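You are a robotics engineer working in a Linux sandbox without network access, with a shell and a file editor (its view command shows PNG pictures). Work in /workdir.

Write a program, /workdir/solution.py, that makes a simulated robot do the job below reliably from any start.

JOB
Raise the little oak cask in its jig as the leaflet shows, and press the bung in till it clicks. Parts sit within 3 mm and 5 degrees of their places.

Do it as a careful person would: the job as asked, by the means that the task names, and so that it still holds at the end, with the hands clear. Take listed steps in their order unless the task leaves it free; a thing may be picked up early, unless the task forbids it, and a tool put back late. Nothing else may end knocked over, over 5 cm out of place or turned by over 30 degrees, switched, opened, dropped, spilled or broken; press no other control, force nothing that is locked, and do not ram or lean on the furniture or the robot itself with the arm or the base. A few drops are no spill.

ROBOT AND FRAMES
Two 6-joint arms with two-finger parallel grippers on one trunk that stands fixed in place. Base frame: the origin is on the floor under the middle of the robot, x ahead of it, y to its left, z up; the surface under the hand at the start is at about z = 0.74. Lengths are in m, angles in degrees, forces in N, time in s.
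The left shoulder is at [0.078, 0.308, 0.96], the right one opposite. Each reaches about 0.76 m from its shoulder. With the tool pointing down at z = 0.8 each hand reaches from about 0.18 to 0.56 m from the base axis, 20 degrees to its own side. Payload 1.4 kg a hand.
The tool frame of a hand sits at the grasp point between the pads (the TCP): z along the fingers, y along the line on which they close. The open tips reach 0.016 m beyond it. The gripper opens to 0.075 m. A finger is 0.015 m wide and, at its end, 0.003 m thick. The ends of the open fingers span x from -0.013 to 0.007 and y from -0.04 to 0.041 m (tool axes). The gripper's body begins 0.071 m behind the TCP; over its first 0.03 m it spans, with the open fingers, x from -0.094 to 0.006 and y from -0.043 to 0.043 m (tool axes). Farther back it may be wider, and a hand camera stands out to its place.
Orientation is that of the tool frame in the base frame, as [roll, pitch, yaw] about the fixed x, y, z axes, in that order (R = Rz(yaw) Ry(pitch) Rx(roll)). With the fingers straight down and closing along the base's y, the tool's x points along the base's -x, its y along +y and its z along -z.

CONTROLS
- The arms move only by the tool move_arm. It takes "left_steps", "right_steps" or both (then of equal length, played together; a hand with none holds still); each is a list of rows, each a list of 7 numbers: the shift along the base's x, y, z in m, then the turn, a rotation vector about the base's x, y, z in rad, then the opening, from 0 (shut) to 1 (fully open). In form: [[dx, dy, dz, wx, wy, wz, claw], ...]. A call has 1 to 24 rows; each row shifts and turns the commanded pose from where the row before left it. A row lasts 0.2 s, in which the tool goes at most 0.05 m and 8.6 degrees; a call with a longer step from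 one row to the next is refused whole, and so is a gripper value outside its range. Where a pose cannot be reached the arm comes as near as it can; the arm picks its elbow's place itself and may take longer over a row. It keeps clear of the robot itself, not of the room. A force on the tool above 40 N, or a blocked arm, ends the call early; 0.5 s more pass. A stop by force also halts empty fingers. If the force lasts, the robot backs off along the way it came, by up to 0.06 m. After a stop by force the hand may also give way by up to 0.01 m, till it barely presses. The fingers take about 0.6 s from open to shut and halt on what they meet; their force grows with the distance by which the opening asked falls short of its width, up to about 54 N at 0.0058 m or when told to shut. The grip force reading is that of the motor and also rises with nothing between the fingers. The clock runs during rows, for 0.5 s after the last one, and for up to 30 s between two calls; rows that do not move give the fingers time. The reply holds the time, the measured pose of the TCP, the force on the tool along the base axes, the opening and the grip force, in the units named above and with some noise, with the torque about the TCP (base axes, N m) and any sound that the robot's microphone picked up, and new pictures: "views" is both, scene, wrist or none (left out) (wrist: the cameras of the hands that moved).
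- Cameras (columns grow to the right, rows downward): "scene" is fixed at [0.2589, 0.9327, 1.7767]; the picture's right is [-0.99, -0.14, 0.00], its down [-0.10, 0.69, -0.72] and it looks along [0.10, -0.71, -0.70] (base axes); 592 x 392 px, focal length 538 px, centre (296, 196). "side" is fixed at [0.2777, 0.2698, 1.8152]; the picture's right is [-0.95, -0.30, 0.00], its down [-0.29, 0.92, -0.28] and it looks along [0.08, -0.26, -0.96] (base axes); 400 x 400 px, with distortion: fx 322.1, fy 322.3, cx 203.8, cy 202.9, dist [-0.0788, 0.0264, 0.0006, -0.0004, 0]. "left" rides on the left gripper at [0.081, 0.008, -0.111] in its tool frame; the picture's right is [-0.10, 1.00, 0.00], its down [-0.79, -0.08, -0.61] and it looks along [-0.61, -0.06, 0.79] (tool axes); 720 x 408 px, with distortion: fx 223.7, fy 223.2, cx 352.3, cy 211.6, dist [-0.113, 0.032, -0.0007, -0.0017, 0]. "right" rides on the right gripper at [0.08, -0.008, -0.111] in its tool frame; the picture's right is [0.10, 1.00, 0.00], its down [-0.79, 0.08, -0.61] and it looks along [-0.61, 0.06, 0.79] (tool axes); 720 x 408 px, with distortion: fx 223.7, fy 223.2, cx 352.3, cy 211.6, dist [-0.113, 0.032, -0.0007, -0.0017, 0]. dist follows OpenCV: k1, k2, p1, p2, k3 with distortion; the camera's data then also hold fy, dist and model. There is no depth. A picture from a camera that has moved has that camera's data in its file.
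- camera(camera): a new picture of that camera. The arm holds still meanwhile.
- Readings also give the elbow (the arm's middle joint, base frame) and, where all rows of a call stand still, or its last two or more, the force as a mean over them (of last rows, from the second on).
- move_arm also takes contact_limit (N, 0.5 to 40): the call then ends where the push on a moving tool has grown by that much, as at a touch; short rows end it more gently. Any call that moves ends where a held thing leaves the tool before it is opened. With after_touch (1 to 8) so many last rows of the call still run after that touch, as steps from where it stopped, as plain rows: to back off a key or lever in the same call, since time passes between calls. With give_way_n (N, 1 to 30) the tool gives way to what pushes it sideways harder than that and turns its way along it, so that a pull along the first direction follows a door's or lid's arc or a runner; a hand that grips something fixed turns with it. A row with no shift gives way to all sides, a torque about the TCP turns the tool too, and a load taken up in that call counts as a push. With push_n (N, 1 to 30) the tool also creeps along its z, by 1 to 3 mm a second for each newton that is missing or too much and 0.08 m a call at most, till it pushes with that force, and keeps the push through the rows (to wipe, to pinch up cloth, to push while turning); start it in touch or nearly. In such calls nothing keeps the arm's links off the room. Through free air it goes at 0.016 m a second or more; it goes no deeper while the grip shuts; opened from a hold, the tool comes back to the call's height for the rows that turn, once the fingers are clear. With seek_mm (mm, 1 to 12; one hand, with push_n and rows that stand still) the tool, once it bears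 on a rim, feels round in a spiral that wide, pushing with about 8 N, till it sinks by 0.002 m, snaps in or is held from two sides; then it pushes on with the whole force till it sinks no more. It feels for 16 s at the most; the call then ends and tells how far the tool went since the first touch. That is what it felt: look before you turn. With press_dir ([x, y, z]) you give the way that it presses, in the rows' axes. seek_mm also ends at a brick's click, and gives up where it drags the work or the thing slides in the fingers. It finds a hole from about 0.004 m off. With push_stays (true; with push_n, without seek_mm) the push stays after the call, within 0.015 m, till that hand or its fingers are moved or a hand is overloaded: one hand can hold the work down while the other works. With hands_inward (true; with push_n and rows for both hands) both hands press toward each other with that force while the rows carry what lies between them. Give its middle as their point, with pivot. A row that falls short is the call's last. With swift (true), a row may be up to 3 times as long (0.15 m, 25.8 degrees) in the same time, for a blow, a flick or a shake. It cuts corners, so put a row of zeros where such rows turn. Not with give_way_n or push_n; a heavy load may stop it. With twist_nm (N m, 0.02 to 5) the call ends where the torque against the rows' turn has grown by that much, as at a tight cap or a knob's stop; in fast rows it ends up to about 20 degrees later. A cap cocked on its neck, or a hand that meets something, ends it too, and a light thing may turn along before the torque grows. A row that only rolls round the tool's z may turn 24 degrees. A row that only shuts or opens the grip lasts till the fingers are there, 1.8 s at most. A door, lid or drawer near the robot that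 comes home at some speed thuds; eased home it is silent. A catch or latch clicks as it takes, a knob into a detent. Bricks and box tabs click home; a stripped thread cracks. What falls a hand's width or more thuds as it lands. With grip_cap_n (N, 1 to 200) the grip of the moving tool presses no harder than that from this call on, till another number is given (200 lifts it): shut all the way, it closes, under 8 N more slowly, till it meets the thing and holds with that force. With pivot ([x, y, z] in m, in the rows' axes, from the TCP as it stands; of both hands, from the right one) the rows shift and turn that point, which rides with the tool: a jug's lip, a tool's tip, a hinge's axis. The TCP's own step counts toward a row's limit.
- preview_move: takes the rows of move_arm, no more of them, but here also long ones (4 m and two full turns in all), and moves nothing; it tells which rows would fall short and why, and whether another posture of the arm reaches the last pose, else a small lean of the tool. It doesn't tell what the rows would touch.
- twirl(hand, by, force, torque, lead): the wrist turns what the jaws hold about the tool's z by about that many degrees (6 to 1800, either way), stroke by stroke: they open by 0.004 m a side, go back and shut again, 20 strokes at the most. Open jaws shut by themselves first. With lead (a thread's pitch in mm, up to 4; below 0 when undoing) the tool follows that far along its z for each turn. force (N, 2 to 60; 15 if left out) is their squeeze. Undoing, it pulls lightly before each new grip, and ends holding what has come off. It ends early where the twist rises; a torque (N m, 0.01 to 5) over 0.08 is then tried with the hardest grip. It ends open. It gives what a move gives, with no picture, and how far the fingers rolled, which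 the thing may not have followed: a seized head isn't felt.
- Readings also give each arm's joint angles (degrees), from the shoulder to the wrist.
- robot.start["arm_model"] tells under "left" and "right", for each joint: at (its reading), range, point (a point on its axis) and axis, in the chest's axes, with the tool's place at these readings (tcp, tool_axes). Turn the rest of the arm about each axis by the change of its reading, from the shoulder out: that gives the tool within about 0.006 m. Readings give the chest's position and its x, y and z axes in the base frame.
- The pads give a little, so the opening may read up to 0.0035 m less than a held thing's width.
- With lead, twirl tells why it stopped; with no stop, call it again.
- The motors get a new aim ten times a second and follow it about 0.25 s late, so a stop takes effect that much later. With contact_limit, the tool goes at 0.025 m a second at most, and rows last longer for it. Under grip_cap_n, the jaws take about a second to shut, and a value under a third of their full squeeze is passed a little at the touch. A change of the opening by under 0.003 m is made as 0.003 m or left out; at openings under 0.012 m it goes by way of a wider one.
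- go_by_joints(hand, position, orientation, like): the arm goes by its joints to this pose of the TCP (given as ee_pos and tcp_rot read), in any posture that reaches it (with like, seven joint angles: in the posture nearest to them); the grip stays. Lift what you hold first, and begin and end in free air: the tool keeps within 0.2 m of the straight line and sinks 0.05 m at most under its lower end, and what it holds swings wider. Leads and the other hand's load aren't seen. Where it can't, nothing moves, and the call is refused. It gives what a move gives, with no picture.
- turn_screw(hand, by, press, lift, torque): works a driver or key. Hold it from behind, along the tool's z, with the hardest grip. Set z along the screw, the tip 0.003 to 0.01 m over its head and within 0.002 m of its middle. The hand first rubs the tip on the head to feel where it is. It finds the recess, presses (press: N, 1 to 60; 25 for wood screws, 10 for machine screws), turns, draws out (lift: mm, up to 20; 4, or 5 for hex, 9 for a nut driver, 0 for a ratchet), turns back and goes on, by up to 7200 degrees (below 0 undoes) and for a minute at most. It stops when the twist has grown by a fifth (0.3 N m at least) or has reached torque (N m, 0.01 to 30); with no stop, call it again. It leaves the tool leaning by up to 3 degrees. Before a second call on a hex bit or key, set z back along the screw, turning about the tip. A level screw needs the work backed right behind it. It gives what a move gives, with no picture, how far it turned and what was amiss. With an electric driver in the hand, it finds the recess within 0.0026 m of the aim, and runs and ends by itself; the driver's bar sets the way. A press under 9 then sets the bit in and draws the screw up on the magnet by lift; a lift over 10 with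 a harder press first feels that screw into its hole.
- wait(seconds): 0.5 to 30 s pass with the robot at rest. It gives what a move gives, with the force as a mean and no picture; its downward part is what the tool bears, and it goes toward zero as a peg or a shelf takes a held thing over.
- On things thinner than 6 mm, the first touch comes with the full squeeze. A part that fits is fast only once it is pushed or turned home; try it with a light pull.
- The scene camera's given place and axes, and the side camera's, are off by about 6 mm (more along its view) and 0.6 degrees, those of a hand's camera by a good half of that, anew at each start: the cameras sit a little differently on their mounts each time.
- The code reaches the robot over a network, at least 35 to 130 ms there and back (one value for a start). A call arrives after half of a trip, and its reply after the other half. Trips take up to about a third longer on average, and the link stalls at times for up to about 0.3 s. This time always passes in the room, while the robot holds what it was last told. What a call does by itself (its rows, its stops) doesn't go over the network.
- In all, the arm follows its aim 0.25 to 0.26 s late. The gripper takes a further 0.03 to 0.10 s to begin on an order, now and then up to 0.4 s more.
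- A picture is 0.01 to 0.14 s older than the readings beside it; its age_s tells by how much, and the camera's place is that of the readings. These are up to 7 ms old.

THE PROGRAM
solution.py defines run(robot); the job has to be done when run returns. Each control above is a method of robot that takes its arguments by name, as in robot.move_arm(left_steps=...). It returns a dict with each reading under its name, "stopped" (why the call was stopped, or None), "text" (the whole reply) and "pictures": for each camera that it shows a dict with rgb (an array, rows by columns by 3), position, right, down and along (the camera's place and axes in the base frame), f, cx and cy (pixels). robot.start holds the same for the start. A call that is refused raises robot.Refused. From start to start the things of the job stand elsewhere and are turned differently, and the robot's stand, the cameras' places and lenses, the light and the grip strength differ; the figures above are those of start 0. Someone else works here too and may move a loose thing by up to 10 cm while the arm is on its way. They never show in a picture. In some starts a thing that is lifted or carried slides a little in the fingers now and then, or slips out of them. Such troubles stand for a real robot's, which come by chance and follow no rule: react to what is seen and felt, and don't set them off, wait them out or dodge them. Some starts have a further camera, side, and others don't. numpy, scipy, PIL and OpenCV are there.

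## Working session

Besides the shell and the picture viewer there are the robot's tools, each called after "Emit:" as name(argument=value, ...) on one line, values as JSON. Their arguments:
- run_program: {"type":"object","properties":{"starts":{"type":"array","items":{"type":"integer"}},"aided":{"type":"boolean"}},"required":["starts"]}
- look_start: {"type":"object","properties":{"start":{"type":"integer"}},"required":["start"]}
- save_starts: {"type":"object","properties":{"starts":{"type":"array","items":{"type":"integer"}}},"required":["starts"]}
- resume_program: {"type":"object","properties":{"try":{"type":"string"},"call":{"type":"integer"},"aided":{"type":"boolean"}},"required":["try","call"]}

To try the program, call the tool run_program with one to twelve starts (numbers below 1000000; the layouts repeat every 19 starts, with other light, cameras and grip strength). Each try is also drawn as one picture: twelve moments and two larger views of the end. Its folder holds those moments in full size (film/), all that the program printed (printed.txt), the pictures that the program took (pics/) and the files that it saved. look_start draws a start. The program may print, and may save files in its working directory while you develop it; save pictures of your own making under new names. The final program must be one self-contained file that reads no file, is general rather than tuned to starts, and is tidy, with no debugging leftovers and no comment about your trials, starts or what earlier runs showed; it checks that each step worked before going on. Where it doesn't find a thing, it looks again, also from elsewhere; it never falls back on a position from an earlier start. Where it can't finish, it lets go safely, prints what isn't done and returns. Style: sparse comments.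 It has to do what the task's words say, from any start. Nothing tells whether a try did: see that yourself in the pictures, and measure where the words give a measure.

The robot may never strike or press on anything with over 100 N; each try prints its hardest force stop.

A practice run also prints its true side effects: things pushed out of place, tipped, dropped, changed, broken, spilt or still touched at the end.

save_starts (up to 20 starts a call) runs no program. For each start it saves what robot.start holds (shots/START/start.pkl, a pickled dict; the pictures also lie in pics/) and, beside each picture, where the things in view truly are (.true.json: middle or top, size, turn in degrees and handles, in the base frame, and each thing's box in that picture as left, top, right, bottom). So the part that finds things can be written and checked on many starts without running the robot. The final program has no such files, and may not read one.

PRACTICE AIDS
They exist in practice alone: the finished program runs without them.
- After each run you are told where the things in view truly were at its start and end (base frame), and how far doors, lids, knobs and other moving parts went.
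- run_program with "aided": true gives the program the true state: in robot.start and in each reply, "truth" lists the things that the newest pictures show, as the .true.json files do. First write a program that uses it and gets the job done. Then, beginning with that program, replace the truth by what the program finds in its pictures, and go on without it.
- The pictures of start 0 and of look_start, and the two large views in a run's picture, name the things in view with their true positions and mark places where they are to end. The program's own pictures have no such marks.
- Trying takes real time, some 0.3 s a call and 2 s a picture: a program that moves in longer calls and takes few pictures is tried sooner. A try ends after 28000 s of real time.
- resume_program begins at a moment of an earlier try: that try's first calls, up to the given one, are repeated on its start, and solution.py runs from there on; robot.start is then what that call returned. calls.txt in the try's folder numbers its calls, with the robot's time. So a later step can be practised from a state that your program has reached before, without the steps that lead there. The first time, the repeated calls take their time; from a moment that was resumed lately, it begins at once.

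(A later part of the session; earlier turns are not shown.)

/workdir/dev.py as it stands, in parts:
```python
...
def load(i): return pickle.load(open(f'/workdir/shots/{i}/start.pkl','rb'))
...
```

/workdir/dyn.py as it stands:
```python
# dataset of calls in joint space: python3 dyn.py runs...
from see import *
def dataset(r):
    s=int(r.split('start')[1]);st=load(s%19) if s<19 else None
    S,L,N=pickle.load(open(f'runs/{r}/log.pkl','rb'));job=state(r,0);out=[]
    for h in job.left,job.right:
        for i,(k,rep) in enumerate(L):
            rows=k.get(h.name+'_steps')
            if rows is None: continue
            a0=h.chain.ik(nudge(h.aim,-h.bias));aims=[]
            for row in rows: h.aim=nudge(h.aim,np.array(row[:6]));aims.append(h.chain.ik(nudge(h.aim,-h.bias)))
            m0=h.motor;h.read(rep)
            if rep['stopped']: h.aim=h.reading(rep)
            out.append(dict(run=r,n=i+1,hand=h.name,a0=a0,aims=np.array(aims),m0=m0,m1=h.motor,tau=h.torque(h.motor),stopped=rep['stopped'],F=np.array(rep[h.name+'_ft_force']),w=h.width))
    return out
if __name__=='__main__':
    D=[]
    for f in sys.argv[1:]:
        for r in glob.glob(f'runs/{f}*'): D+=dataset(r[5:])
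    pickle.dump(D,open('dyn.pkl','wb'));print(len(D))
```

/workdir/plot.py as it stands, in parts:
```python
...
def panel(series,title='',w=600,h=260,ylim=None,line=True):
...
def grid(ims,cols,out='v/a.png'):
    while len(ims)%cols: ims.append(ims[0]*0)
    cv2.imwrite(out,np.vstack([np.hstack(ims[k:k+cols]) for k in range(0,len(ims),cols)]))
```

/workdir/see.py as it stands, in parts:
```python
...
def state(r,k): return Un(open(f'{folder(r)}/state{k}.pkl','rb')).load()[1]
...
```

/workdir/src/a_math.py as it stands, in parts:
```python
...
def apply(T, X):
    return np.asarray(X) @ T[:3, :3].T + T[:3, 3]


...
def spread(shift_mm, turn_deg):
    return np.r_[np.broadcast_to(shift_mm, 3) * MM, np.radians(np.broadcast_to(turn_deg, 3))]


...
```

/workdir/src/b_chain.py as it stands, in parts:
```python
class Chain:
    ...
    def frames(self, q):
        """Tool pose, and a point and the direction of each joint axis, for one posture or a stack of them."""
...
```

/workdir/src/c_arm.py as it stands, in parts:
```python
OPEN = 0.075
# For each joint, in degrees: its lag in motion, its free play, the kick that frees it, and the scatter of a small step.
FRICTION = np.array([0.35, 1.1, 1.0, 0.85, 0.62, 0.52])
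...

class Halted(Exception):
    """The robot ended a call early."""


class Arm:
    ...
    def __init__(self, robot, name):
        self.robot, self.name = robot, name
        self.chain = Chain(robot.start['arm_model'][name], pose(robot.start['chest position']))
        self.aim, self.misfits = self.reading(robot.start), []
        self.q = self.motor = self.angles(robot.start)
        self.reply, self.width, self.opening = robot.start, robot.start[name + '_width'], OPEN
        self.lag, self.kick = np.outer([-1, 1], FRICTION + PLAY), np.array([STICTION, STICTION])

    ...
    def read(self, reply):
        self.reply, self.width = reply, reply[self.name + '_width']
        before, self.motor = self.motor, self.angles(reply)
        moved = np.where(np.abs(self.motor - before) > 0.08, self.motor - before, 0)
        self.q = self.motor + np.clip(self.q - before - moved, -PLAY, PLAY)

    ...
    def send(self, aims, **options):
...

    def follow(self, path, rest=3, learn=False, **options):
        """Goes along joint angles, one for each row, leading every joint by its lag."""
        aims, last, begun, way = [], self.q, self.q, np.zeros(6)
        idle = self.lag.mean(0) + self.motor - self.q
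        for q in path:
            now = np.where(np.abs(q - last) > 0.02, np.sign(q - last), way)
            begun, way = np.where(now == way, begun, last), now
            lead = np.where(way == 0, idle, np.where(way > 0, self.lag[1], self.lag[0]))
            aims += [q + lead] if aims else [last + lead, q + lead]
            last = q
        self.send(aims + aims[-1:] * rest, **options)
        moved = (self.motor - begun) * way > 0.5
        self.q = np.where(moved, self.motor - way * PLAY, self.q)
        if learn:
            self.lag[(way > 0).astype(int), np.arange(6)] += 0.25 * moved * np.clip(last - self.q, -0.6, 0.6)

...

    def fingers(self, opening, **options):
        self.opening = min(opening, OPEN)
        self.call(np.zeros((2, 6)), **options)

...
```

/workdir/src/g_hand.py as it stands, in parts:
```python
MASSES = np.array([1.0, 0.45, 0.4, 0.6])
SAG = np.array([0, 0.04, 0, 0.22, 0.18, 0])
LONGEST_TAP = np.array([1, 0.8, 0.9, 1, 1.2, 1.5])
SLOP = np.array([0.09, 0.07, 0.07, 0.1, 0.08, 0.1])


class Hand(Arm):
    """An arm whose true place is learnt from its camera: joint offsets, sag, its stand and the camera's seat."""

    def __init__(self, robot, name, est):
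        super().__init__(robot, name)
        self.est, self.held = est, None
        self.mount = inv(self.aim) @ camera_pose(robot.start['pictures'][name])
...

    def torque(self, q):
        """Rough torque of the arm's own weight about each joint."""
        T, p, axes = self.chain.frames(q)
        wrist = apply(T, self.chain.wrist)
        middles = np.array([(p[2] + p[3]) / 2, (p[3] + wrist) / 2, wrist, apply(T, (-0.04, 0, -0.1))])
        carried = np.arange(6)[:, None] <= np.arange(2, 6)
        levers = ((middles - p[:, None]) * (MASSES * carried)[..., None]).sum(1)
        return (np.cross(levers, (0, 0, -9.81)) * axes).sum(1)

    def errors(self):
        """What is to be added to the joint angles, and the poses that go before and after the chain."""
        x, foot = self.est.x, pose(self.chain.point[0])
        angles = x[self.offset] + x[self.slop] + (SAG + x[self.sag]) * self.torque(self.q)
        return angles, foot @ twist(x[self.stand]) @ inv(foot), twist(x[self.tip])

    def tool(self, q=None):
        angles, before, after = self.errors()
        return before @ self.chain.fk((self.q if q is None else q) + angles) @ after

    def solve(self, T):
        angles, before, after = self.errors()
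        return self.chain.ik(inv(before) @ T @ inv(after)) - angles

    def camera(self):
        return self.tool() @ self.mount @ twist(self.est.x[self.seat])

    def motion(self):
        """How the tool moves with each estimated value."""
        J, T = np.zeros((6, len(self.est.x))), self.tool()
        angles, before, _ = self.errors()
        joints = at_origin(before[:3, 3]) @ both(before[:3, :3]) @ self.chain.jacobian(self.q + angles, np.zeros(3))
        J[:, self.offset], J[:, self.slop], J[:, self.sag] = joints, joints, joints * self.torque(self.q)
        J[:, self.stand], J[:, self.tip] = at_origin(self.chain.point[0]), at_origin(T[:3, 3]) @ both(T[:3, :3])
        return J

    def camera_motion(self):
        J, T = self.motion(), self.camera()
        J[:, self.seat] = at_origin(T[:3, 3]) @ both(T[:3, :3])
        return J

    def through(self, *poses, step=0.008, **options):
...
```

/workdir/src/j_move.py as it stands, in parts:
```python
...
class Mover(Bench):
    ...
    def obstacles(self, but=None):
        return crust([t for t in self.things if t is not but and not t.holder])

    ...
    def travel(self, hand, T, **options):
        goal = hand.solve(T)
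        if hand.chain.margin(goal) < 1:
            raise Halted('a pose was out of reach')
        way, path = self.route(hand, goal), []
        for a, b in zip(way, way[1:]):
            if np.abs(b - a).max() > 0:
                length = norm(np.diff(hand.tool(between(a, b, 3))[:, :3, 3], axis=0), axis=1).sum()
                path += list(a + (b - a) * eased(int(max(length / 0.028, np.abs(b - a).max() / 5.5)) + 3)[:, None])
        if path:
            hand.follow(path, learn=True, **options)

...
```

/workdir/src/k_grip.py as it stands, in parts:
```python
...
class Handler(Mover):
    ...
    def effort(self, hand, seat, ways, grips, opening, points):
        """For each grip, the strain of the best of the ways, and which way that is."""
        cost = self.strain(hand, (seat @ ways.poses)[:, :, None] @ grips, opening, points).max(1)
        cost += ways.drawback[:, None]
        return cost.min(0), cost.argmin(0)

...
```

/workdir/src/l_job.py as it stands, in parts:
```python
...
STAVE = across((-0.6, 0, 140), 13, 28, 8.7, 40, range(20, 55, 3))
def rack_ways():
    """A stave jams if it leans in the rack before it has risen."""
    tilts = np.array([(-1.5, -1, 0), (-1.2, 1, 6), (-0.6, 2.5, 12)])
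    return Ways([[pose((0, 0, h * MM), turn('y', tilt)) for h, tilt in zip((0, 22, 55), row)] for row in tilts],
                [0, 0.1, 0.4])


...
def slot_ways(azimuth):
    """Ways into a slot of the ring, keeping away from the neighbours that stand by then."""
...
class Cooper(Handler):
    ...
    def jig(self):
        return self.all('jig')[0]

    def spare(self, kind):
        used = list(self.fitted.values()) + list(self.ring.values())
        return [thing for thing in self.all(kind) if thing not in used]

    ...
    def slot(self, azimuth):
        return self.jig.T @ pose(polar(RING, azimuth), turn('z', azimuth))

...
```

View /workdir/v/a.png

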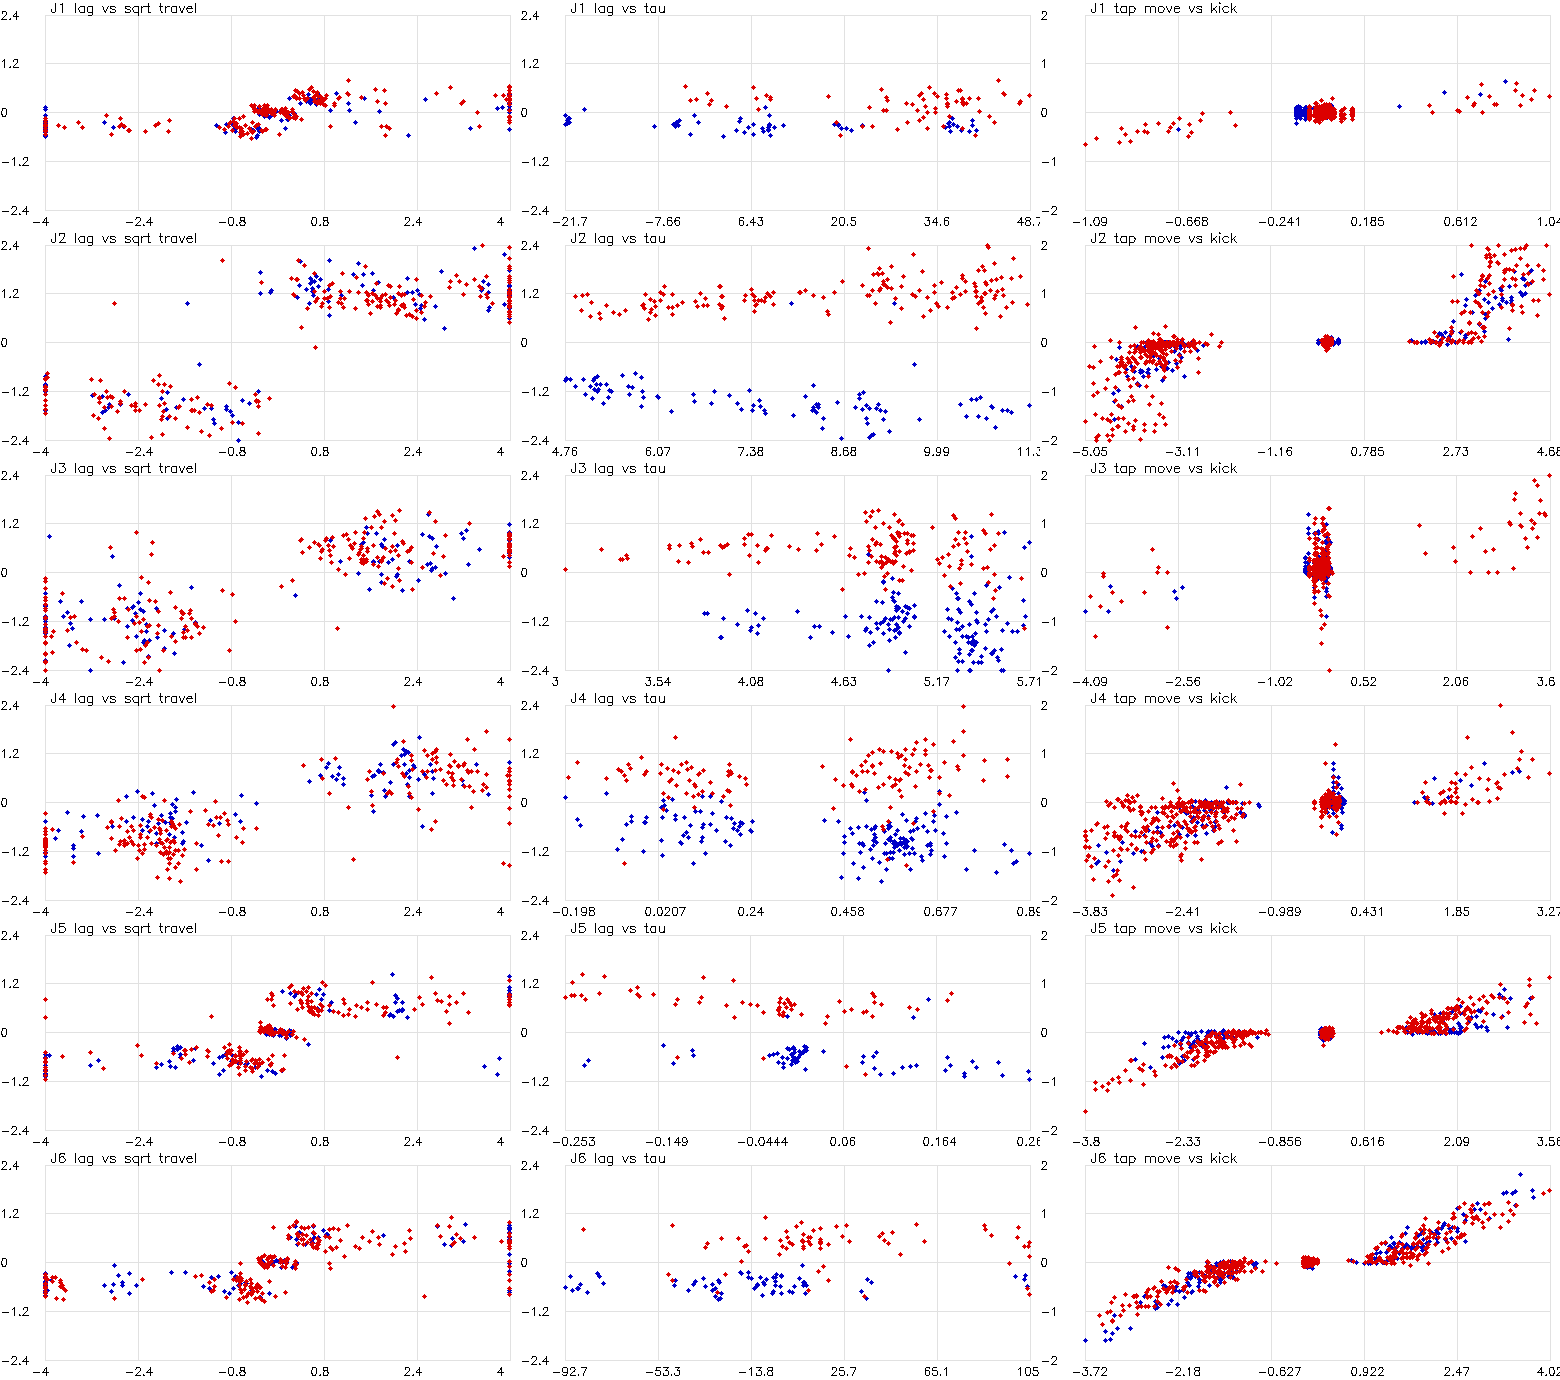

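```bash
cd /workdir; export OMP_NUM_THREADS=1; sed -i "s/F=np.array(rep\[h.name+'_ft_force'\])/F=np.array(rep[h.name+'_ft_force']),mt=np.degrees(h.chain.jacobian(h.motor).T@np.r_[rep[h.name+'_ft_force'],rep[h.name+'_wrist_torque']])/" dyn.py; python3 dyn.py 020; cat > d3.py <<'E'
import pickle,numpy as np
from plot import *
np.set_printoptions(precision=2,suppress=True,linewidth=200)
D=[d for d in pickle.load(open('dyn.pkl','rb')) if not d['stopped'] and (len(d['aims'])<2 or abs(d['aims'][-1]-d['aims'][-2]).max()<1e-6)];ims=[]
X=np.array([d['aims'][-1]-d['m1'] for d in D]);Y=np.array([d['mt'] for d in D]);Q=np.array([d['m1'] for d in D])
R=[]
for j in range(6):
    k=np.polyfit(X[:,j],Y[:,j],1);r=(Y[:,j]-k[1])/k[0]-X[:,j];R.append(r);print(j+1,k,r.std())
    ims.append(panel([(X[:,j],Y[:,j])],f'J{j+1}',w=520,h=260,line=False))
R=np.array(R);print(np.corrcoef(R))
ims.append(panel([(Q[:,2],R[2])],'res3 vs q3',w=520,h=260,line=False));ims.append(panel([(R[2],R[3])],'res4 vs res3',w=520,h=260,line=False))
m=[i for i,d in enumerate(D) if d['run'].endswith('t2') and d['hand']=='left'][:200]
ims.append(panel([(range(200),R[2][m])],'res3 over time',w=520,h=260))
grid(ims,3)
E
python3 d3.py
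```

```text
1968
1 [-0.25  0.02] 1.4830389066102179
2 [-0.07  0.18] 8.673676304770902
3 [-0.72 -0.05] 1.1152377719679827
4 [0.22 0.12] 3.270525879516906
5 [ 0.   -0.01] 67.00552635616177
6 [-0.07  0.01] 1.4286730211870824
[[ 1.    0.07  0.04 -0.07  0.83  0.74]
 [ 0.07  1.    0.75 -0.77  0.06  0.15]
 [ 0.04  0.75  1.   -0.9   0.02  0.13]
 [-0.07 -0.77 -0.9   1.   -0.05 -0.16]
 [ 0.83  0.06  0.02 -0.05  1.    0.57]
 [ 0.74  0.15  0.13 -0.16  0.57  1.  ]]
```

View /workdir/v/a.png

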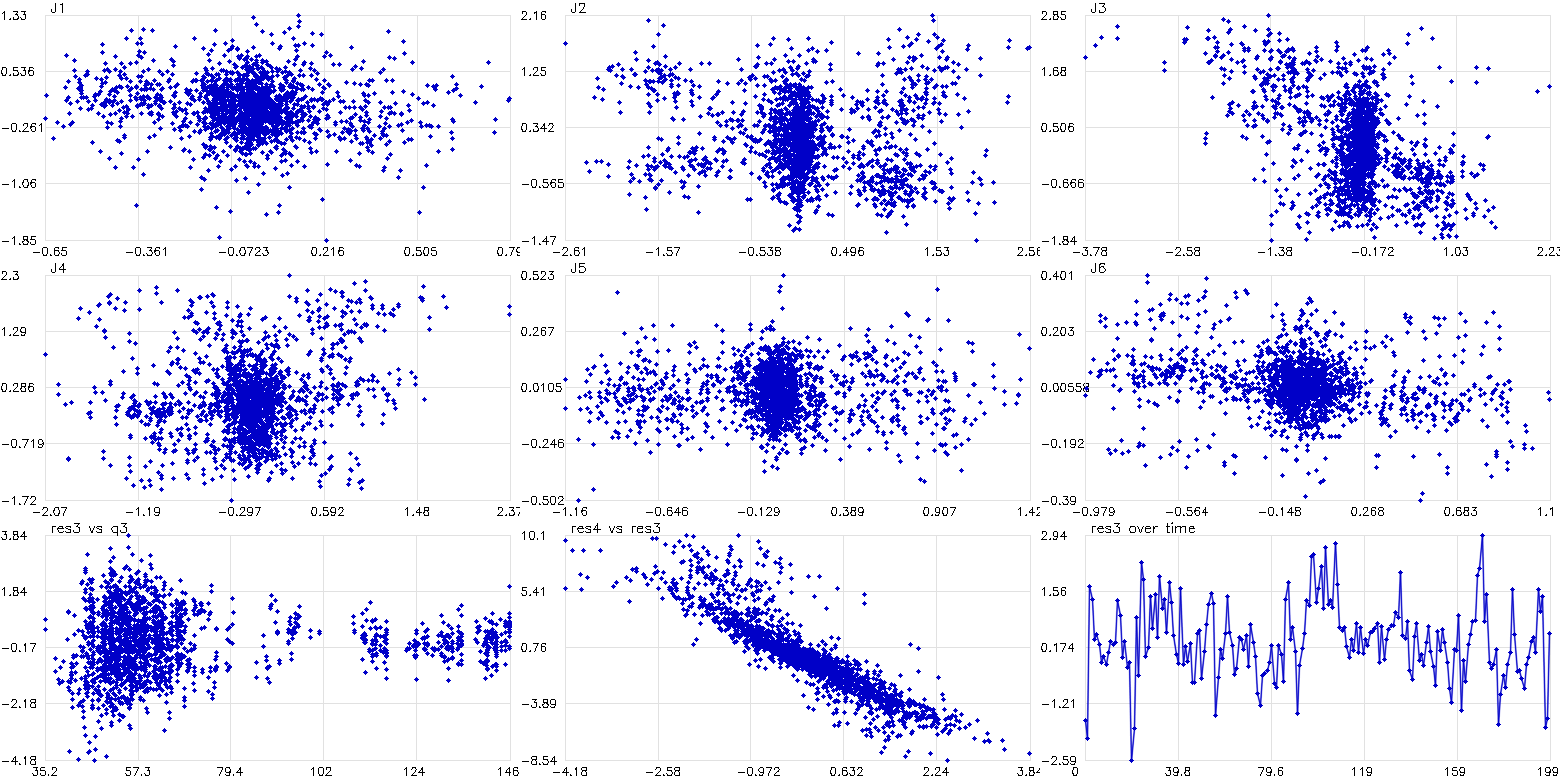

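```bash
cd /workdir; export OMP_NUM_THREADS=1; cat > d4.py <<'E'
import pickle,numpy as np
from plot import *
np.set_printoptions(precision=2,suppress=True,linewidth=200)
D=[d for d in pickle.load(open('dyn.pkl','rb')) if not d['stopped']];ims=[]
T=[d for d in D if len(d['aims'])==4 and abs(d['aims'][-1]-d['aims'][-3]).max()<1e-6 and abs(d['aims'][0,2]-d['m0'][2])<1]
K=np.array([d['aims'][0]-d['m0'] for d in T]);M=np.array([d['m1']-d['m0'] for d in T]);Q=np.array([d['m1'] for d in T])
ims.append(panel([(K[:,1],M[:,2])],'dJ3 vs kick2',w=520,h=260,line=False))
ims.append(panel([(K[:,3],M[:,2])],'dJ3 vs kick4',w=520,h=260,line=False))
ims.append(panel([(Q[:,2],M[:,2])],'dJ3 vs q3',w=520,h=260,line=False))
m=abs(K[:,3])<.6;ims.append(panel([(M[m,2],M[m,3])],'dJ4 vs dJ3 (no kick4)',w=520,h=260,line=False))
ims.append(panel([(K[:,4],M[:,2])],'dJ3 vs kick5',w=520,h=260,line=False))
L=[d for d in D if len(d['aims'])>=6 and abs(d['aims'][-1]-d['aims'][-3]).max()<1e-6 and abs(d['m1']-d['m0'])[1:4].min()>1]
S=np.array([np.sign(d['aims'][-4]-d['aims'][-5]) for d in L]);X=np.array([d['aims'][-1]-d['m1'] for d in L]);Q=np.array([d['m1'] for d in L]);TAU=np.array([d['tau'] for d in L])
R=[]
for j in 1,2,3:
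    A=np.c_[S[:,j],S[:,j]*TAU[:,j],TAU[:,j],S[:,1:4][:,[k for k in range(3) if k!=j-1]]];k=np.linalg.lstsq(A,X[:,j],rcond=None)[0];R.append(X[:,j]-A@k);print(j+1,k,R[-1].std())
print(np.corrcoef(R))
ims.append(panel([(R[1],R[2])],'res4 vs res3',w=520,h=260,line=False));ims.append(panel([(R[1],R[0])],'res2 vs res3',w=520,h=260,line=False));ims.append(panel([(Q[:,2],R[1])],'res3 vs q3',w=520,h=260,line=False))
V=np.array([d['aims'][-4]-d['aims'][-5] for d in L]);ims.append(panel([(V[:,2],X[:,2])],'lag3 vs last speed',w=520,h=260,line=False))
grid(ims,3)
E
python3 d4.py
```

```text
2 [ 0.52  0.1  -0.02  0.01  0.03] 0.3245445293226277
3 [ 0.49  0.09 -0.08 -0.07 -0.01] 0.5057402345338341
4 [ 0.5   0.55 -0.13  0.04 -0.03] 0.3956331463510527
[[ 1.   -0.78  0.71]
 [-0.78  1.   -0.71]
 [ 0.71 -0.71  1.  ]]
```

View /workdir/v/a.png

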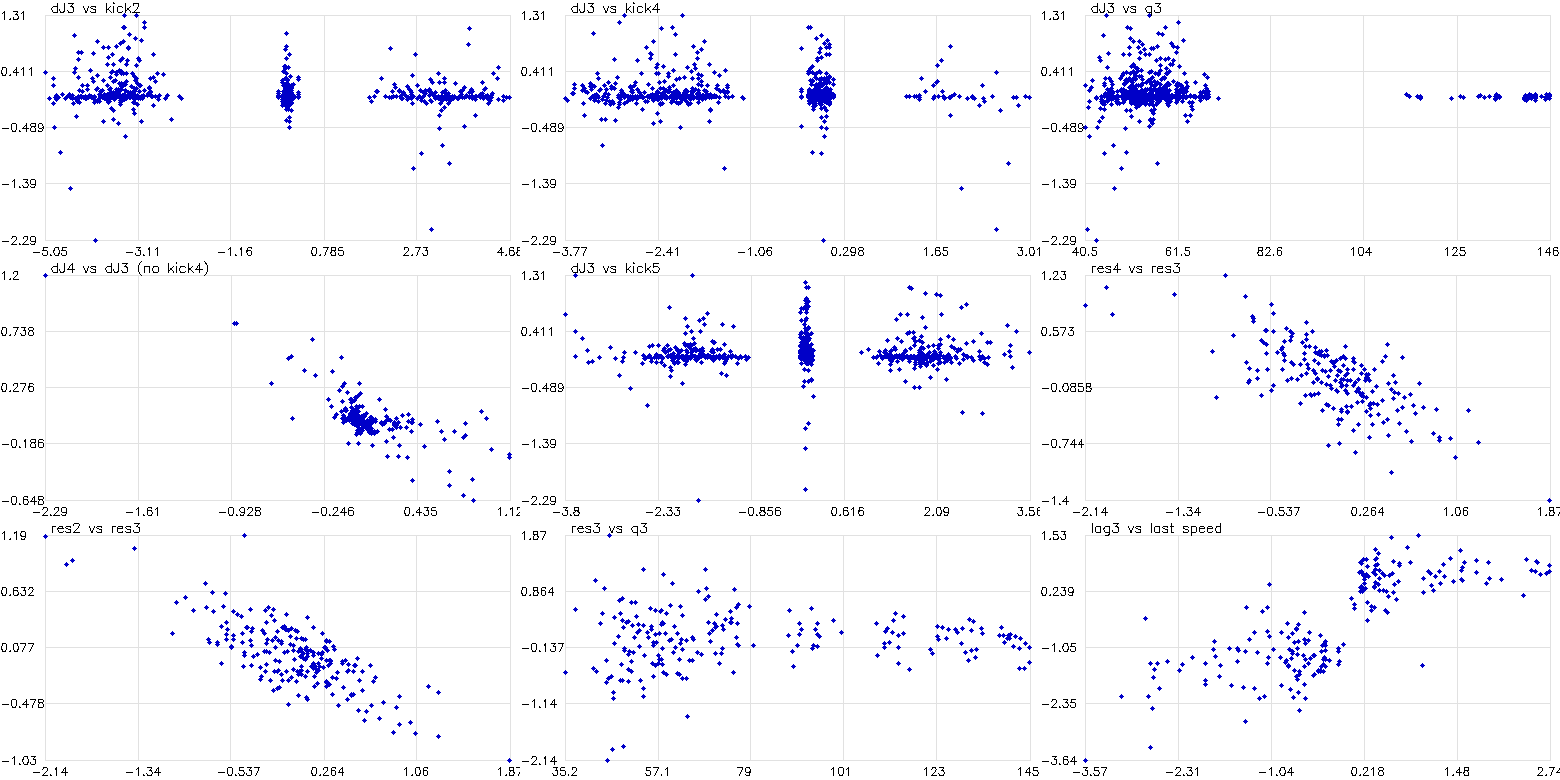

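```bash
cd /workdir; export OMP_NUM_THREADS=1; cat > d5.py <<'E'
from see import *
from plot import panel,grid
np.set_printoptions(precision=2,suppress=True,linewidth=200)
D=[d for d in pickle.load(open('dyn.pkl','rb')) if not d['stopped']];ims=[]
job=state('020_start2',0);ch=job.left.chain;print(ch.length,ch.range)
def reach(q): return 1e3*np.sqrt(ch.length[0]**2+ch.length[1]**2+2*ch.length[0]*ch.length[1]*np.cos(np.radians(q[...,2]-13.75)))
L=[d for d in D if len(d['aims'])>=6 and abs(d['aims'][-1]-d['aims'][-3]).max()<1e-6 and abs(d['m1']-d['m0'])[1:4].min()>1]
S=np.array([np.sign(d['aims'][-4]-d['aims'][-5]) for d in L]);X=np.array([d['aims'][-1]-d['m1'] for d in L]);Q=np.array([d['m1'] for d in L]);TAU=np.array([d['tau'] for d in L])
R=[]
for j in 1,2,3:
    A=np.c_[S[:,j],S[:,j]*TAU[:,j],TAU[:,j]];k=np.linalg.lstsq(A,X[:,j],rcond=None)[0];R.append(X[:,j]-A@k)
R=np.array(R).T;u=np.array([-.5,1,-.5]);e=R@u/1.5;emm=e*(reach(Q+.5)-reach(Q-.5))
print('rest',(R-np.outer(e,u)).std(0),emm.std())
for r in '2','3':
    S_=[]
    for h in 'left','right':
        m=[i for i,d in enumerate(L) if d['run'].endswith('t'+r) and d['hand']==h];S_.append(([L[i]['n'] for i in m],emm[m]))
    ims.append(panel(S_,'radial mm over time',w=780,h=260,ylim=(-3,3)))
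dr=np.array([-np.diff(reach(d['aims'][[-4,-5,-6]])) for d in L])
ims.append(panel([(dr[:,0].clip(-6,6),emm)],'vs last radial step',w=780,h=260,line=False,ylim=(-3,3)))
ims.append(panel([(Q[:,2],emm)],'vs q3',w=780,h=260,line=False,ylim=(-3,3)))
ims.append(panel([(Q[:,1]+Q[:,2]+Q[:,3],emm)],'vs pitch',w=780,h=260,line=False,ylim=(-3,3)))
ims.append(panel([(Q[:,5],emm)],'vs q6',w=780,h=260,line=False,ylim=(-3,3)))
grid(ims,2)
E
python3 d5.py
```

```text
[0.26 0.25 0.07] [[-148.  173.]
 [ -88.  118.]
 [   2.  175.]
 [ -88.   88.]
 [   2.  178.]
 [-118.  118.]]
rest [0.16 0.13 0.23] 0.9870859706920949
```

View /workdir/v/a.png

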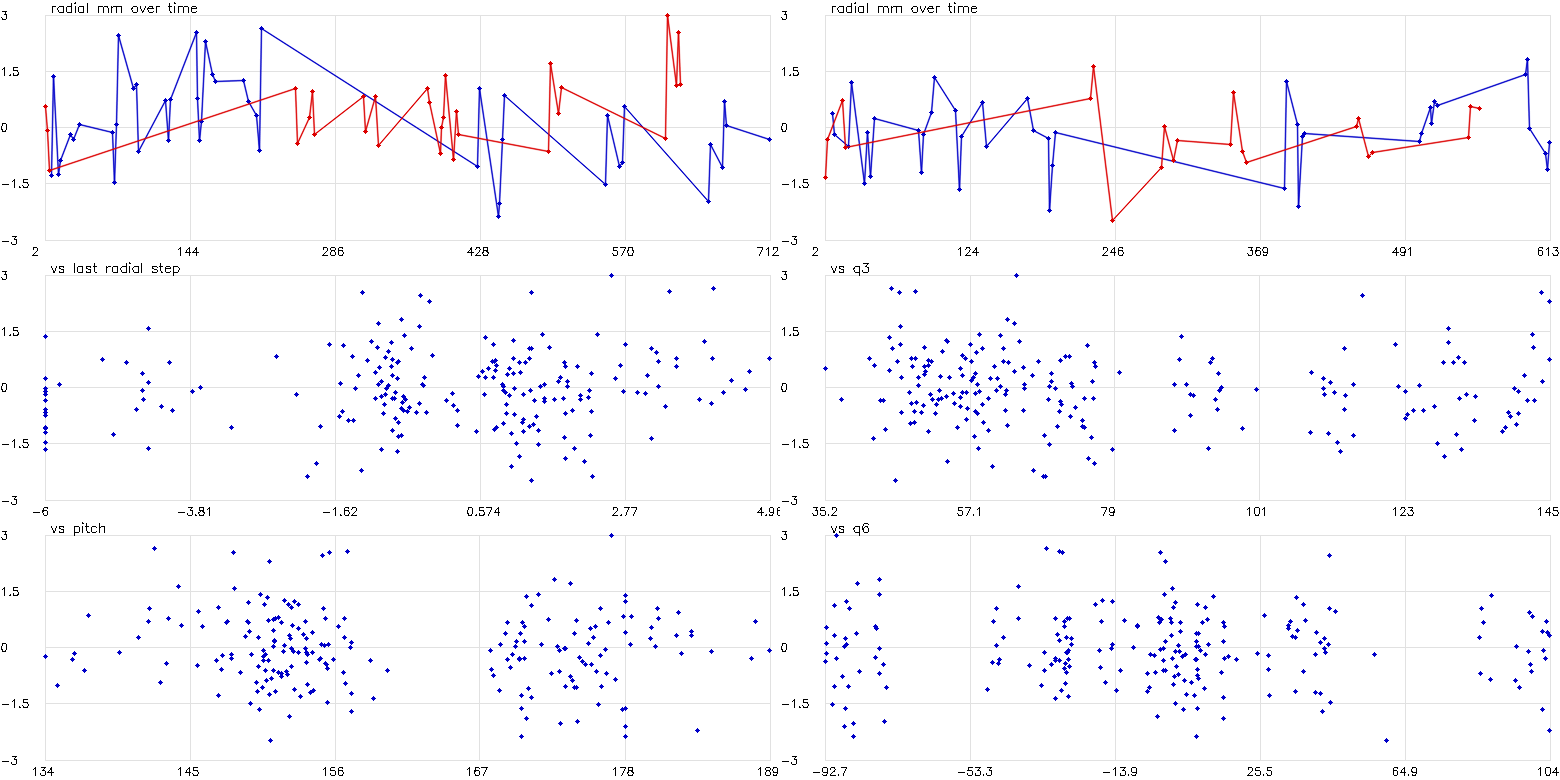

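```bash
cd /workdir; export OMP_NUM_THREADS=1; cat > d6.py <<'E'
import pickle,numpy as np
from scipy.optimize import least_squares
np.set_printoptions(precision=2,suppress=True,linewidth=200)
D=[d for d in pickle.load(open('dyn.pkl','rb')) if not d['stopped']]
T=[d for d in D if len(d['aims'])==4 and abs(d['aims'][-1]-d['aims'][-3]).max()<1e-6]
K=np.array([d['aims'][0]-d['m0'] for d in T]);M=np.array([d['m1']-d['m0'] for d in T]);TA=np.array([d['tau'] for d in T]);G=np.array([d['run']+d['hand'] for d in T])
L=[d for d in D if len(d['aims'])>=6 and abs(d['aims'][-1]-d['aims'][-3]).max()<1e-6]
for j in range(6):
    l=[d for d in L if abs(d['m1']-d['m0'])[j]>.6 and abs(d['aims'][-4]-d['aims'][-5])[j]>.015]
    S=np.array([np.sign(d['aims'][-4]-d['aims'][-5])[j] for d in l]);X=np.array([d['aims'][-1]-d['m1'] for d in l])[:,j];t=np.array([d['tau'][j] for d in l])*(0<j<5);g=np.array([d['run']+d['hand'] for d in l])
    A=np.c_[S,S*abs(t),t];k=least_squares(lambda k:A@k-X,[1,0,0],loss='soft_l1',f_scale=.2).x;r=X-A@k
    print('J',j+1,'lag',k,'sd %.2f'%r.std(),'per run width',np.array([(r*S)[g==a].mean() for a in sorted(set(g)) if (g==a).sum()>10]),'centre',np.array([(r)[g==a].mean() for a in sorted(set(g)) if (g==a).sum()>10]))
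    m=abs(K[:,j])>.55;s=np.sign(K[m,j]);t=TA[m,j]*(0<j<5)
    def f(p): return p[0]*np.logaddexp(0,4*(abs(K[m,j])-p[1]-p[2]*abs(t)-p[3]*t*s))/4-M[m,j]*s
    p=least_squares(f,[.5,1,0,0],loss='soft_l1',f_scale=.1).x;r=f(p)
    print('    tap gain,thr,thr/tau,centre/tau',p,'sd %.2f'%r.std(),np.array([r[G[m]==a].mean()/p[0] for a in sorted(set(G)) if (G[m]==a).sum()>10]),'tau',np.percentile(t,[5,95]))
E
python3 d6.py
```

```text
J 1 lag [0.31 0.   0.  ] sd 0.16 per run width [ 0.1  -0.11  0.   -0.    0.02 -0.01  0.03] centre [ 0.09 -0.04 -0.   -0.06 -0.01 -0.04 -0.01]
    tap gain,thr,thr/tau,centre/tau [0.89 0.48 0.   0.  ] sd 0.15 [0.1  0.03] tau [0. 0.]
J 2 lag [ 0.46  0.11 -0.03] sd 0.31 per run width [-0.04  0.04  0.14  0.06 -0.05 -0.06  0.05 -0.12] centre [ 0.02 -0.02  0.23 -0.02 -0.06 -0.04  0.05 -0.1 ]
    tap gain,thr,thr/tau,centre/tau [ 0.69 -0.1   0.3  -0.05] sd 0.28 [ 0.01 -0.01 -0.04  0.04 -0.14 -0.09 -0.1  -0.11] tau [ 5.26 10.9 ]
J 3 lag [ 0.49  0.09 -0.07] sd 0.54 per run width [ 0.19  0.16 -0.26 -0.09  0.02 -0.01  0.05  0.07] centre [-0.11 -0.11 -0.2   0.04  0.07  0.11 -0.06  0.04]
    tap gain,thr,thr/tau,centre/tau [ 0.37 37.33 -3.54 -3.72] sd 0.42 [-0.4   0.13] tau [4.78 5.6 ]
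J 4 lag [ 0.51  0.65 -0.11] sd 0.42 per run width [-0.1   0.13 -0.12 -0.06 -0.06 -0.02 -0.03  0.12] centre [ 0.08 -0.02  0.21 -0.    0.06 -0.16 -0.02 -0.15]
    tap gain,thr,thr/tau,centre/tau [ 0.42  3.69 -3.02  0.53] sd 0.35 [-0.26 -0.25 -0.19 -0.26 -0.27 -0.18 -0.49  0.53] tau [0.44 0.84]
J 5 lag [ 0.55  1.36 -0.7 ] sd 0.17 per run width [ 0.09  0.03 -0.09  0.03  0.06 -0.01 -0.1 ] centre [ 0.1   0.01  0.01 -0.04  0.03  0.02  0.06]
    tap gain,thr,thr/tau,centre/tau [ 0.57  1.26  2.42 -1.5 ] sd 0.14 [-0.12  0.07  0.11 -0.11  0.02  0.01 -0.11 -0.03] tau [-0.25  0.19]
J 6 lag [0.54 0.   0.  ] sd 0.23 per run width [ 0.06  0.13 -0.09 -0.1   0.04 -0.12] centre [ 0.12  0.04  0.03  0.05 -0.1  -0.12]
    tap gain,thr,thr/tau,centre/tau [0.55 1.23 0.   0.  ] sd 0.16 [-0.05  0.12  0.02 -0.16 -0.27  0.05  0.05  0.13] tau [0. 0.]
```

```bash
cd /workdir; export OMP_NUM_THREADS=1; python3 - <<'E'
p='src/c_arm.py';s=open(p).read()
a=s.index('# For each joint');b=s.index('class Halted')
s=s[:a]+'''MASSES = np.array([1.0, 0.45, 0.4, 0.6])
# For each joint, in degrees and degrees per N m of load: its lag in motion, the kick that frees it, and its droop.
FRICTION = np.array([(0.33, 0.46, 0.49, 0.51, 0.55, 0.54), (0, 0.11, 0.09, 0.65, 1.36, 0)])
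STICTION = np.array([(0.35, -0.2, 0.8, 1.0, 1.15, 1.1), (0, 0.3, 0.2, 1.0, 2.4, 0)])
DROOP = np.array([0, 0.04, 0.07, 0.11, 0.9, 0])
# Its free play, how far it goes for a degree of kick beyond that, and the scatter of such a step.
PLAY = np.array([0.175, 0.075, 0.01, 0.03, 0.1, 0.07])
GAIN = np.array([1, 0.7, 0.6, 0.5, 0.57, 0.57])
SCATTER = np.array([0.1, 0.13, 0.25, 0.14, 0.07, 0.08])


'''+s[b:]
s=s.replace("np.outer([-1, 1], FRICTION + PLAY), np.array([STICTION, STICTION])","np.zeros((2, 6)), np.zeros((2, 6))")
a=s.index('    def follow(');b=s.index('    def fingers(')
s=s[:a]+'''    def torque(self, q):
        """Rough torque of the arm's own weight about each joint."""
        T, p, axes = self.chain.frames(q)
        wrist = apply(T, self.chain.wrist)
        middles = np.array([(p[2] + p[3]) / 2, (p[3] + wrist) / 2, wrist, apply(T, (-0.04, 0, -0.1))])
        carried = np.arange(6)[:, None] <= np.arange(2, 6)
        levers = ((middles - p[:, None]) * (MASSES * carried)[..., None]).sum(1)
        return (np.cross(levers, (0, 0, -9.81)) * axes).sum(1)

    def lead(self, q, way=0, table=FRICTION):
        """How far the aim has to be ahead of each motor to move it this way, or to leave it at ease."""
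        load = self.torque(q)
        return way * (table[0] + table[1] * np.abs(load)) - DROOP * load

    def follow(self, path, rest=3, **options):
        """Goes along joint angles, one for each row, leading every joint by its lag."""
        aims, last, begun, way = [], self.q, self.q, np.zeros(6)
        for q in path:
            now = np.where(np.abs(q - last) > 0.02, np.sign(q - last), way)
            begun, way = np.where(now == way, begun, last), now
            side = (way > 0).astype(int), np.arange(6)
            lead = self.lead(q, way) + np.where(way == 0, self.motor - self.q, way * PLAY + self.lag[side])
            aims += [q + lead] if aims else [last + lead, q + lead]
            last = q
        self.send(aims + aims[-1:] * rest, **options)
        moved = (self.motor - begun) * way > 0.5
        self.q = np.where(moved, self.motor - way * PLAY, self.q)
        if rest and np.abs(last - self.q).max() < 1.2:
            self.lag[side] += 0.06 * moved * (last - self.q)

    def tap(self, change):
        """Small steps of some joints, each by a kick that lasts one row."""
        way, before = np.sign(change), self.motor
        side = (way > 0).astype(int), np.arange(6)
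        goal = np.where(way == 0, before, self.q + change + way * PLAY)
        size = np.abs(goal - before)
        kick, rest = before + self.lead(goal, way, STICTION) + way * (size / GAIN + self.kick[side]), goal + self.lead(goal)
        rest[0] = kick[0]
        self.send([kick, rest, rest])
        self.kick *= 0.98
        self.kick[side] += np.abs(way) * np.clip(0.5 * (size - (self.motor - before) * way), -0.15, 0.15)
        self.kick = np.clip(self.kick, -0.4, 0.7)

    def relax(self):
        self.send([self.motor + self.lead(self.motor)])

'''+s[b:]
open(p,'w').write(s)
p='src/g_hand.py';s=open(p).read()
a=s.index('    def torque(');b=s.index('    def errors(')
s=s[:a]+s[b:]
s=s.replace("MASSES = np.array([1.0, 0.45, 0.4, 0.6])\n","")
open(p,'w').write(s)
p='src/j_move.py';s=open(p).read()
s=s.replace("hand.follow(path, learn=True, **options)","hand.follow(path, **options)")
open(p,'w').write(s)
E
cat > t10.py <<'E'
from see import *
np.set_printoptions(precision=1,suppress=True)
for r in '020_start2','020_start3','020_start5','020_start7','020_start9':
    b=state(r,4);print(r,'jig',b.jig.T[:3,3]*1e3)
    for h in b.left,b.right:
        print('  ',h.name,'stand',b.est.x[h.stand]/spread(1,1),'off',b.est.x[h.offset],'shoulder-jig',(h.chain.point[0]+b.est.x[h.stand][:3]-b.jig.T[:3,3])*1e3)
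        ways=slot_ways(20);pts=b.obstacles()
        pl=b.effort(h,b.slot(20),ways,STAVE.grips,STAVE.opening,pts)[0];print('    place',pl)
        for t in sorted(b.spare('stave'),key=lambda t:t.T[1,3]):
            c,k=b.effort(h,t.T,rack_ways(),STAVE.grips,STAVE.opening,b.obstacles(t));tot=c+pl
            if np.isfinite(tot).any():
                g=tot.argmin();print('    y %.0f'%(t.T[1,3]*1e3),'take',c[g].round(1),'place',pl[g].round(1),'g',g,k[g],h.solve(t.T@rack_ways().poses[k[g]]@STAVE.grips[g])[[0,-1]].ravel())
E
python3 t10.py
```

```text
020_start2 jig [536.5 -45.4 756. ]
   left stand [-9.4 -0.  -2.9 -0.1 -0.5  0. ] off [-0.2 -0.1 -0.1 -0.4  0.7 -2.9] shoulder-jig [-486.1  345.3  160.3]
    place [inf inf inf inf inf inf inf inf inf inf inf inf inf inf inf inf inf 2.  1.4 0.8 0.4 0.3 0.2 0.5]
    y 320 take 1.1 place 0.4 g 20 1 [  8.7  51.6  53.7  84.9 132.3 105.2   9.4  38.   65.   80.9 133.3 106.5]
   right stand [ 9.5  0.2 -4.3 -0.1 -0.7 -0. ] off [ 0.4  0.1  0.2  2.5 -0.6  2.3] shoulder-jig [-467.1 -254.5  158.9]
    place [inf inf inf inf inf inf inf inf inf inf inf inf inf inf inf inf inf inf inf inf inf inf inf inf]
020_start3 jig [537.6 -51.  756. ]
   left stand [-1.6  0.9 -1.7  0.  -1.1  0. ] off [-0.1  0.3  0.6 -0.2 -0.3 -0.5] shoulder-jig [-479.   351.8  161.4]
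    place [inf inf inf inf inf inf inf inf inf inf inf inf inf inf inf inf inf 1.8 1.3 0.8 0.4 0.2 0.1 0.5]
    y 315 take 0.8 place 0.4 g 20 1 [  9.4  50.5  55.8  83.3 133.  102.8  10.2  37.1  66.5  79.7 134.1 104. ]
   right stand [ 4.7 -1.  -5.   0.1 -0.9 -0. ] off [-0.2  0.1  0.3  1.4 -1.6 -3.3] shoulder-jig [-472.7 -250.2  158.1]
    place [inf inf inf inf inf inf inf inf inf inf inf inf inf inf inf inf inf inf inf inf inf inf inf inf]
020_start5 jig [538.4 -55.4 756. ]
   left stand [-9.9  0.3 -1.8  0.1 -1.1  0. ] off [ 0.3  0.1  0.4 -2.5 -0.5 -1.1] shoulder-jig [-488.3  355.6  161.3]
    place [inf inf inf inf inf inf inf inf inf inf inf inf inf inf inf inf inf 2.7 1.8 1.2 0.8 0.4 0.3 0.5]
    y 310 take 1.3 place 1.8 g 18 2 [  7.2  51.2  52.6  85.  127.6 100.5   8.4  28.6  79.2  69.5 129.4 102.1]
   right stand [ 8.9 -0.1 -9.1  0.2 -1.   0. ] off [ 0.3 -0.1  0.4  2.3  1.9 -0.4] shoulder-jig [-469.6 -244.8  154. ]
    place [inf inf inf inf inf inf inf inf inf inf inf inf inf inf inf inf inf inf inf inf inf inf inf inf]
020_start7 jig [541.1 -53.3 756. ]
   left stand [-5.6  0.8 -3.  -0.1 -0.9 -0. ] off [ 0.4  0.4 -0.  -1.6  0.2 -0.9] shoulder-jig [-486.7  354.1  160.2]
    place [inf inf inf inf inf inf inf inf inf inf inf inf inf inf inf inf inf 2.4 1.6 1.1 0.7 0.4 0.3 0.5]
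    y 313 take 1.3 place 1.1 g 19 2 [  8.1  51.3  53.3  85.  129.9 101.7   9.4  29.   79.4  69.9 131.8 103.6]
   right stand [ 5.  -0.9 -3.2  0.1 -0.4  0. ] off [-0.1 -0.1  0.1  1.2 -0.8 -3.9] shoulder-jig [-476.1 -247.6  160. ]
    place [inf inf inf inf inf inf inf inf inf inf inf inf inf inf inf inf inf inf inf inf inf inf inf inf]
020_start9 jig [545.1 -49.7 756. ]
   left stand [-24.4   3.1  -1.4  -0.1  -0.7   0. ] off [-1.1  1.  -0.9 -5.6 -2.5 -0.3] shoulder-jig [-509.5  352.7  161.7]
    place [inf inf inf inf inf inf inf inf inf inf inf inf inf inf inf inf inf inf inf 2.1 1.6 1.3 0.9 0.9]
   right stand [15.9 -2.6 -3.4  0.2 -0.8  0. ] off [-0.1  0.3  0.3  2.1 -0.8  3.5] shoulder-jig [-469.3 -253.   159.7]
    place [inf inf inf inf inf inf inf inf inf inf inf inf inf inf inf inf inf inf inf inf inf inf inf inf]
```

```bash
cd /workdir; export OMP_NUM_THREADS=1; python3 - <<'E'
import pickle,numpy as np
np.set_printoptions(precision=2,suppress=True,linewidth=200)
S,L,N=pickle.load(open('runs/020_start9/log.pkl','rb'))
D=[d for d in pickle.load(open('dyn.pkl','rb')) if d['run']=='020_start9' and 18<=d['n']<=25]
for d in D:
    r=L[d['n']-1][1];print(d['n'],len(d['aims']),r['left_ee_pos'],r['left_ft_force'],d['m1'],d['aims'][0]-d['m0'],d['m1']-d['m0'])
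for s in S:
    if 16<=s[0]<=25: print(s[0],s[3][:3,3]*1e3,[(t[0],t[1][:3,3]*1e3,round(t[2],2)) for t in s[5] if t[0]=='small hoop' and t[1][1,3]>0])
S,L,N=pickle.load(open('runs/020_start2/log.pkl','rb'))
for n in range(140,149): r=L[n-1][1];print(n,r['left_ee_pos'],r['left_width'],r['left_grip_force'])
E
grep -h "grip .*hoop" runs/020*/notes.txt; python3 see.py 020_start1 "30,47,60,64" "small:8" 420 4
```

```text
18 1 [0.3963, 0.1106, 0.7657] [0.1, -1.2, 0.6] [ 30.38  28.69 125.68  -3.61  92.12  -0.67] [-0.35  0.91  0.68 -0.94  0.43 -0.68] [ 0.    0.01  0.   -0.   -0.    0.  ]
19 7 [0.3927, 0.1065, 0.7484] [2.1, 0.5, 1.3] [ 31.    31.81 126.21  -7.08  91.58  -0.99] [ 0.66  1.    0.92 -0.85 -0.64 -0.61] [ 0.61  3.12  0.53 -3.47 -0.53 -0.32]
20 1 [0.3928, 0.1065, 0.7483] [0.4, 0.1, 1.9] [ 31.    31.82 126.23  -7.18  91.57  -1.02] [ 0.19  0.92  0.67 -1.11 -0.57 -0.66] [ 0.01  0.01  0.02 -0.1  -0.01 -0.04]
21 4 [0.3973, 0.1066, 0.7523] [0.6, 0.5, 0.2] [ 30.92  31.32 126.22  -7.69  92.28  -0.92] [-0.07 -3.11 -0.1  -2.37  2.3  -0.05] [-0.08 -0.5  -0.   -0.5   0.71  0.11]
22 1 [0.3973, 0.1066, 0.7522] [-0.3, 1.0, 0.2] [ 30.92  31.32 126.22  -7.69  92.28  -0.92] [ 0.01  0.08 -0.11  0.05 -0.15 -0.16] [-0.    0.01 -0.   -0.    0.   -0.  ]
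23 4 [0.393, 0.1076, 0.7452] [0.5, -0.5, -1.7] [ 30.82  32.4  126.21  -7.61  91.63  -0.92] [-0.07  3.14 -0.1  -0.01 -2.39 -0.05] [-0.1   1.08 -0.01  0.08 -0.65 -0.  ]
24 4 [0.3995, 0.1049, 0.7569] [-0.8, 0.8, 1.4] [ 30.79  30.61 126.2   -7.68  91.82  -0.93] [-0.07 -4.03 -0.1  -0.01  1.53 -0.05] [-0.04 -1.79 -0.   -0.08  0.19 -0.01]
25 4 [0.393, 0.1083, 0.7445] [-1.5, 1.4, 3.5] [ 30.81  32.5  126.28  -7.71  91.8   -0.89] [-0.07  3.97 -0.1  -0.01  0.06  0.95] [ 0.02  1.88  0.08 -0.02 -0.02  0.04]
16 [389.21  95.97 803.08] [('small hoop', array([425.5 , 141.11, 740.06]), np.float64(0.98))]
18 [393.72 100.57 776.32] [('small hoop', array([425.48, 141.01, 740.11]), np.float64(0.87))]
20 [391.7   98.45 759.  ] [('small hoop', array([425.53, 141.14, 740.1 ]), np.float64(0.88))]
22 [396.11  98.33 763.06] [('small hoop', array([425.76, 141.05, 740.05]), np.float64(0.86))]
140 [0.3639, 0.2563, 0.7593] 0.0221 0.2
141 [0.3686, 0.2559, 0.7656] 0.0221 0.2
142 [0.3637, 0.2568, 0.7591] 0.0221 0.1
143 [0.3693, 0.2553, 0.7675] 0.0221 0.0
144 [0.3693, 0.2553, 0.7675] 0.0221 0.1
145 [0.3695, 0.2554, 0.7677] 0.0221 0.1
146 [0.3695, 0.2555, 0.7677] 0.0002 55.0
147 [0.3694, 0.2555, 0.7677] 0.0002 55.2
148 [0.3693, 0.2554, 0.7677] 0.0002 55.4
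26 grip small hoop [ 0.5  0.  -0.8  0.   0.1 -0. ] 0.001
26 grip small hoop [-1.5  0.   0.1  0.  -0.  -0. ] 0.0016
147 grip large hoop [6.6 0.  3.  0.  1.7 0. ] 0.0002
165 grip large hoop [-0.9  0.  -0.   0.   0.4 -0. ] 0.0009
34 grip small hoop [-0.2  0.  -0.3 -0.   0.4  0. ] 0.0012
134 grip large hoop [ 1.2  0.  -0.7  0.   0.6 -0. ] 0.0009
32 grip small hoop [ 1.   0.  -0.   0.   0.4  0. ] 0.0013
135 grip large hoop [-4.2  0.  -2.3  0.  -1.  -0. ] 0.0015
25 grip small hoop [-1.3 -0.   0.6 -0.  -0.2 -0. ] 0.0011
135 grip large hoop [ 0.1 -0.   0.6 -0.   0.3 -0. ] 0.0011
36 grip small hoop [ 0.9 -0.   0.7  0.   0.6  0. ] 0.001
147 grip large hoop [ 0.8 -0.   1.6  0.  -0.1 -0. ] 0.0007
```

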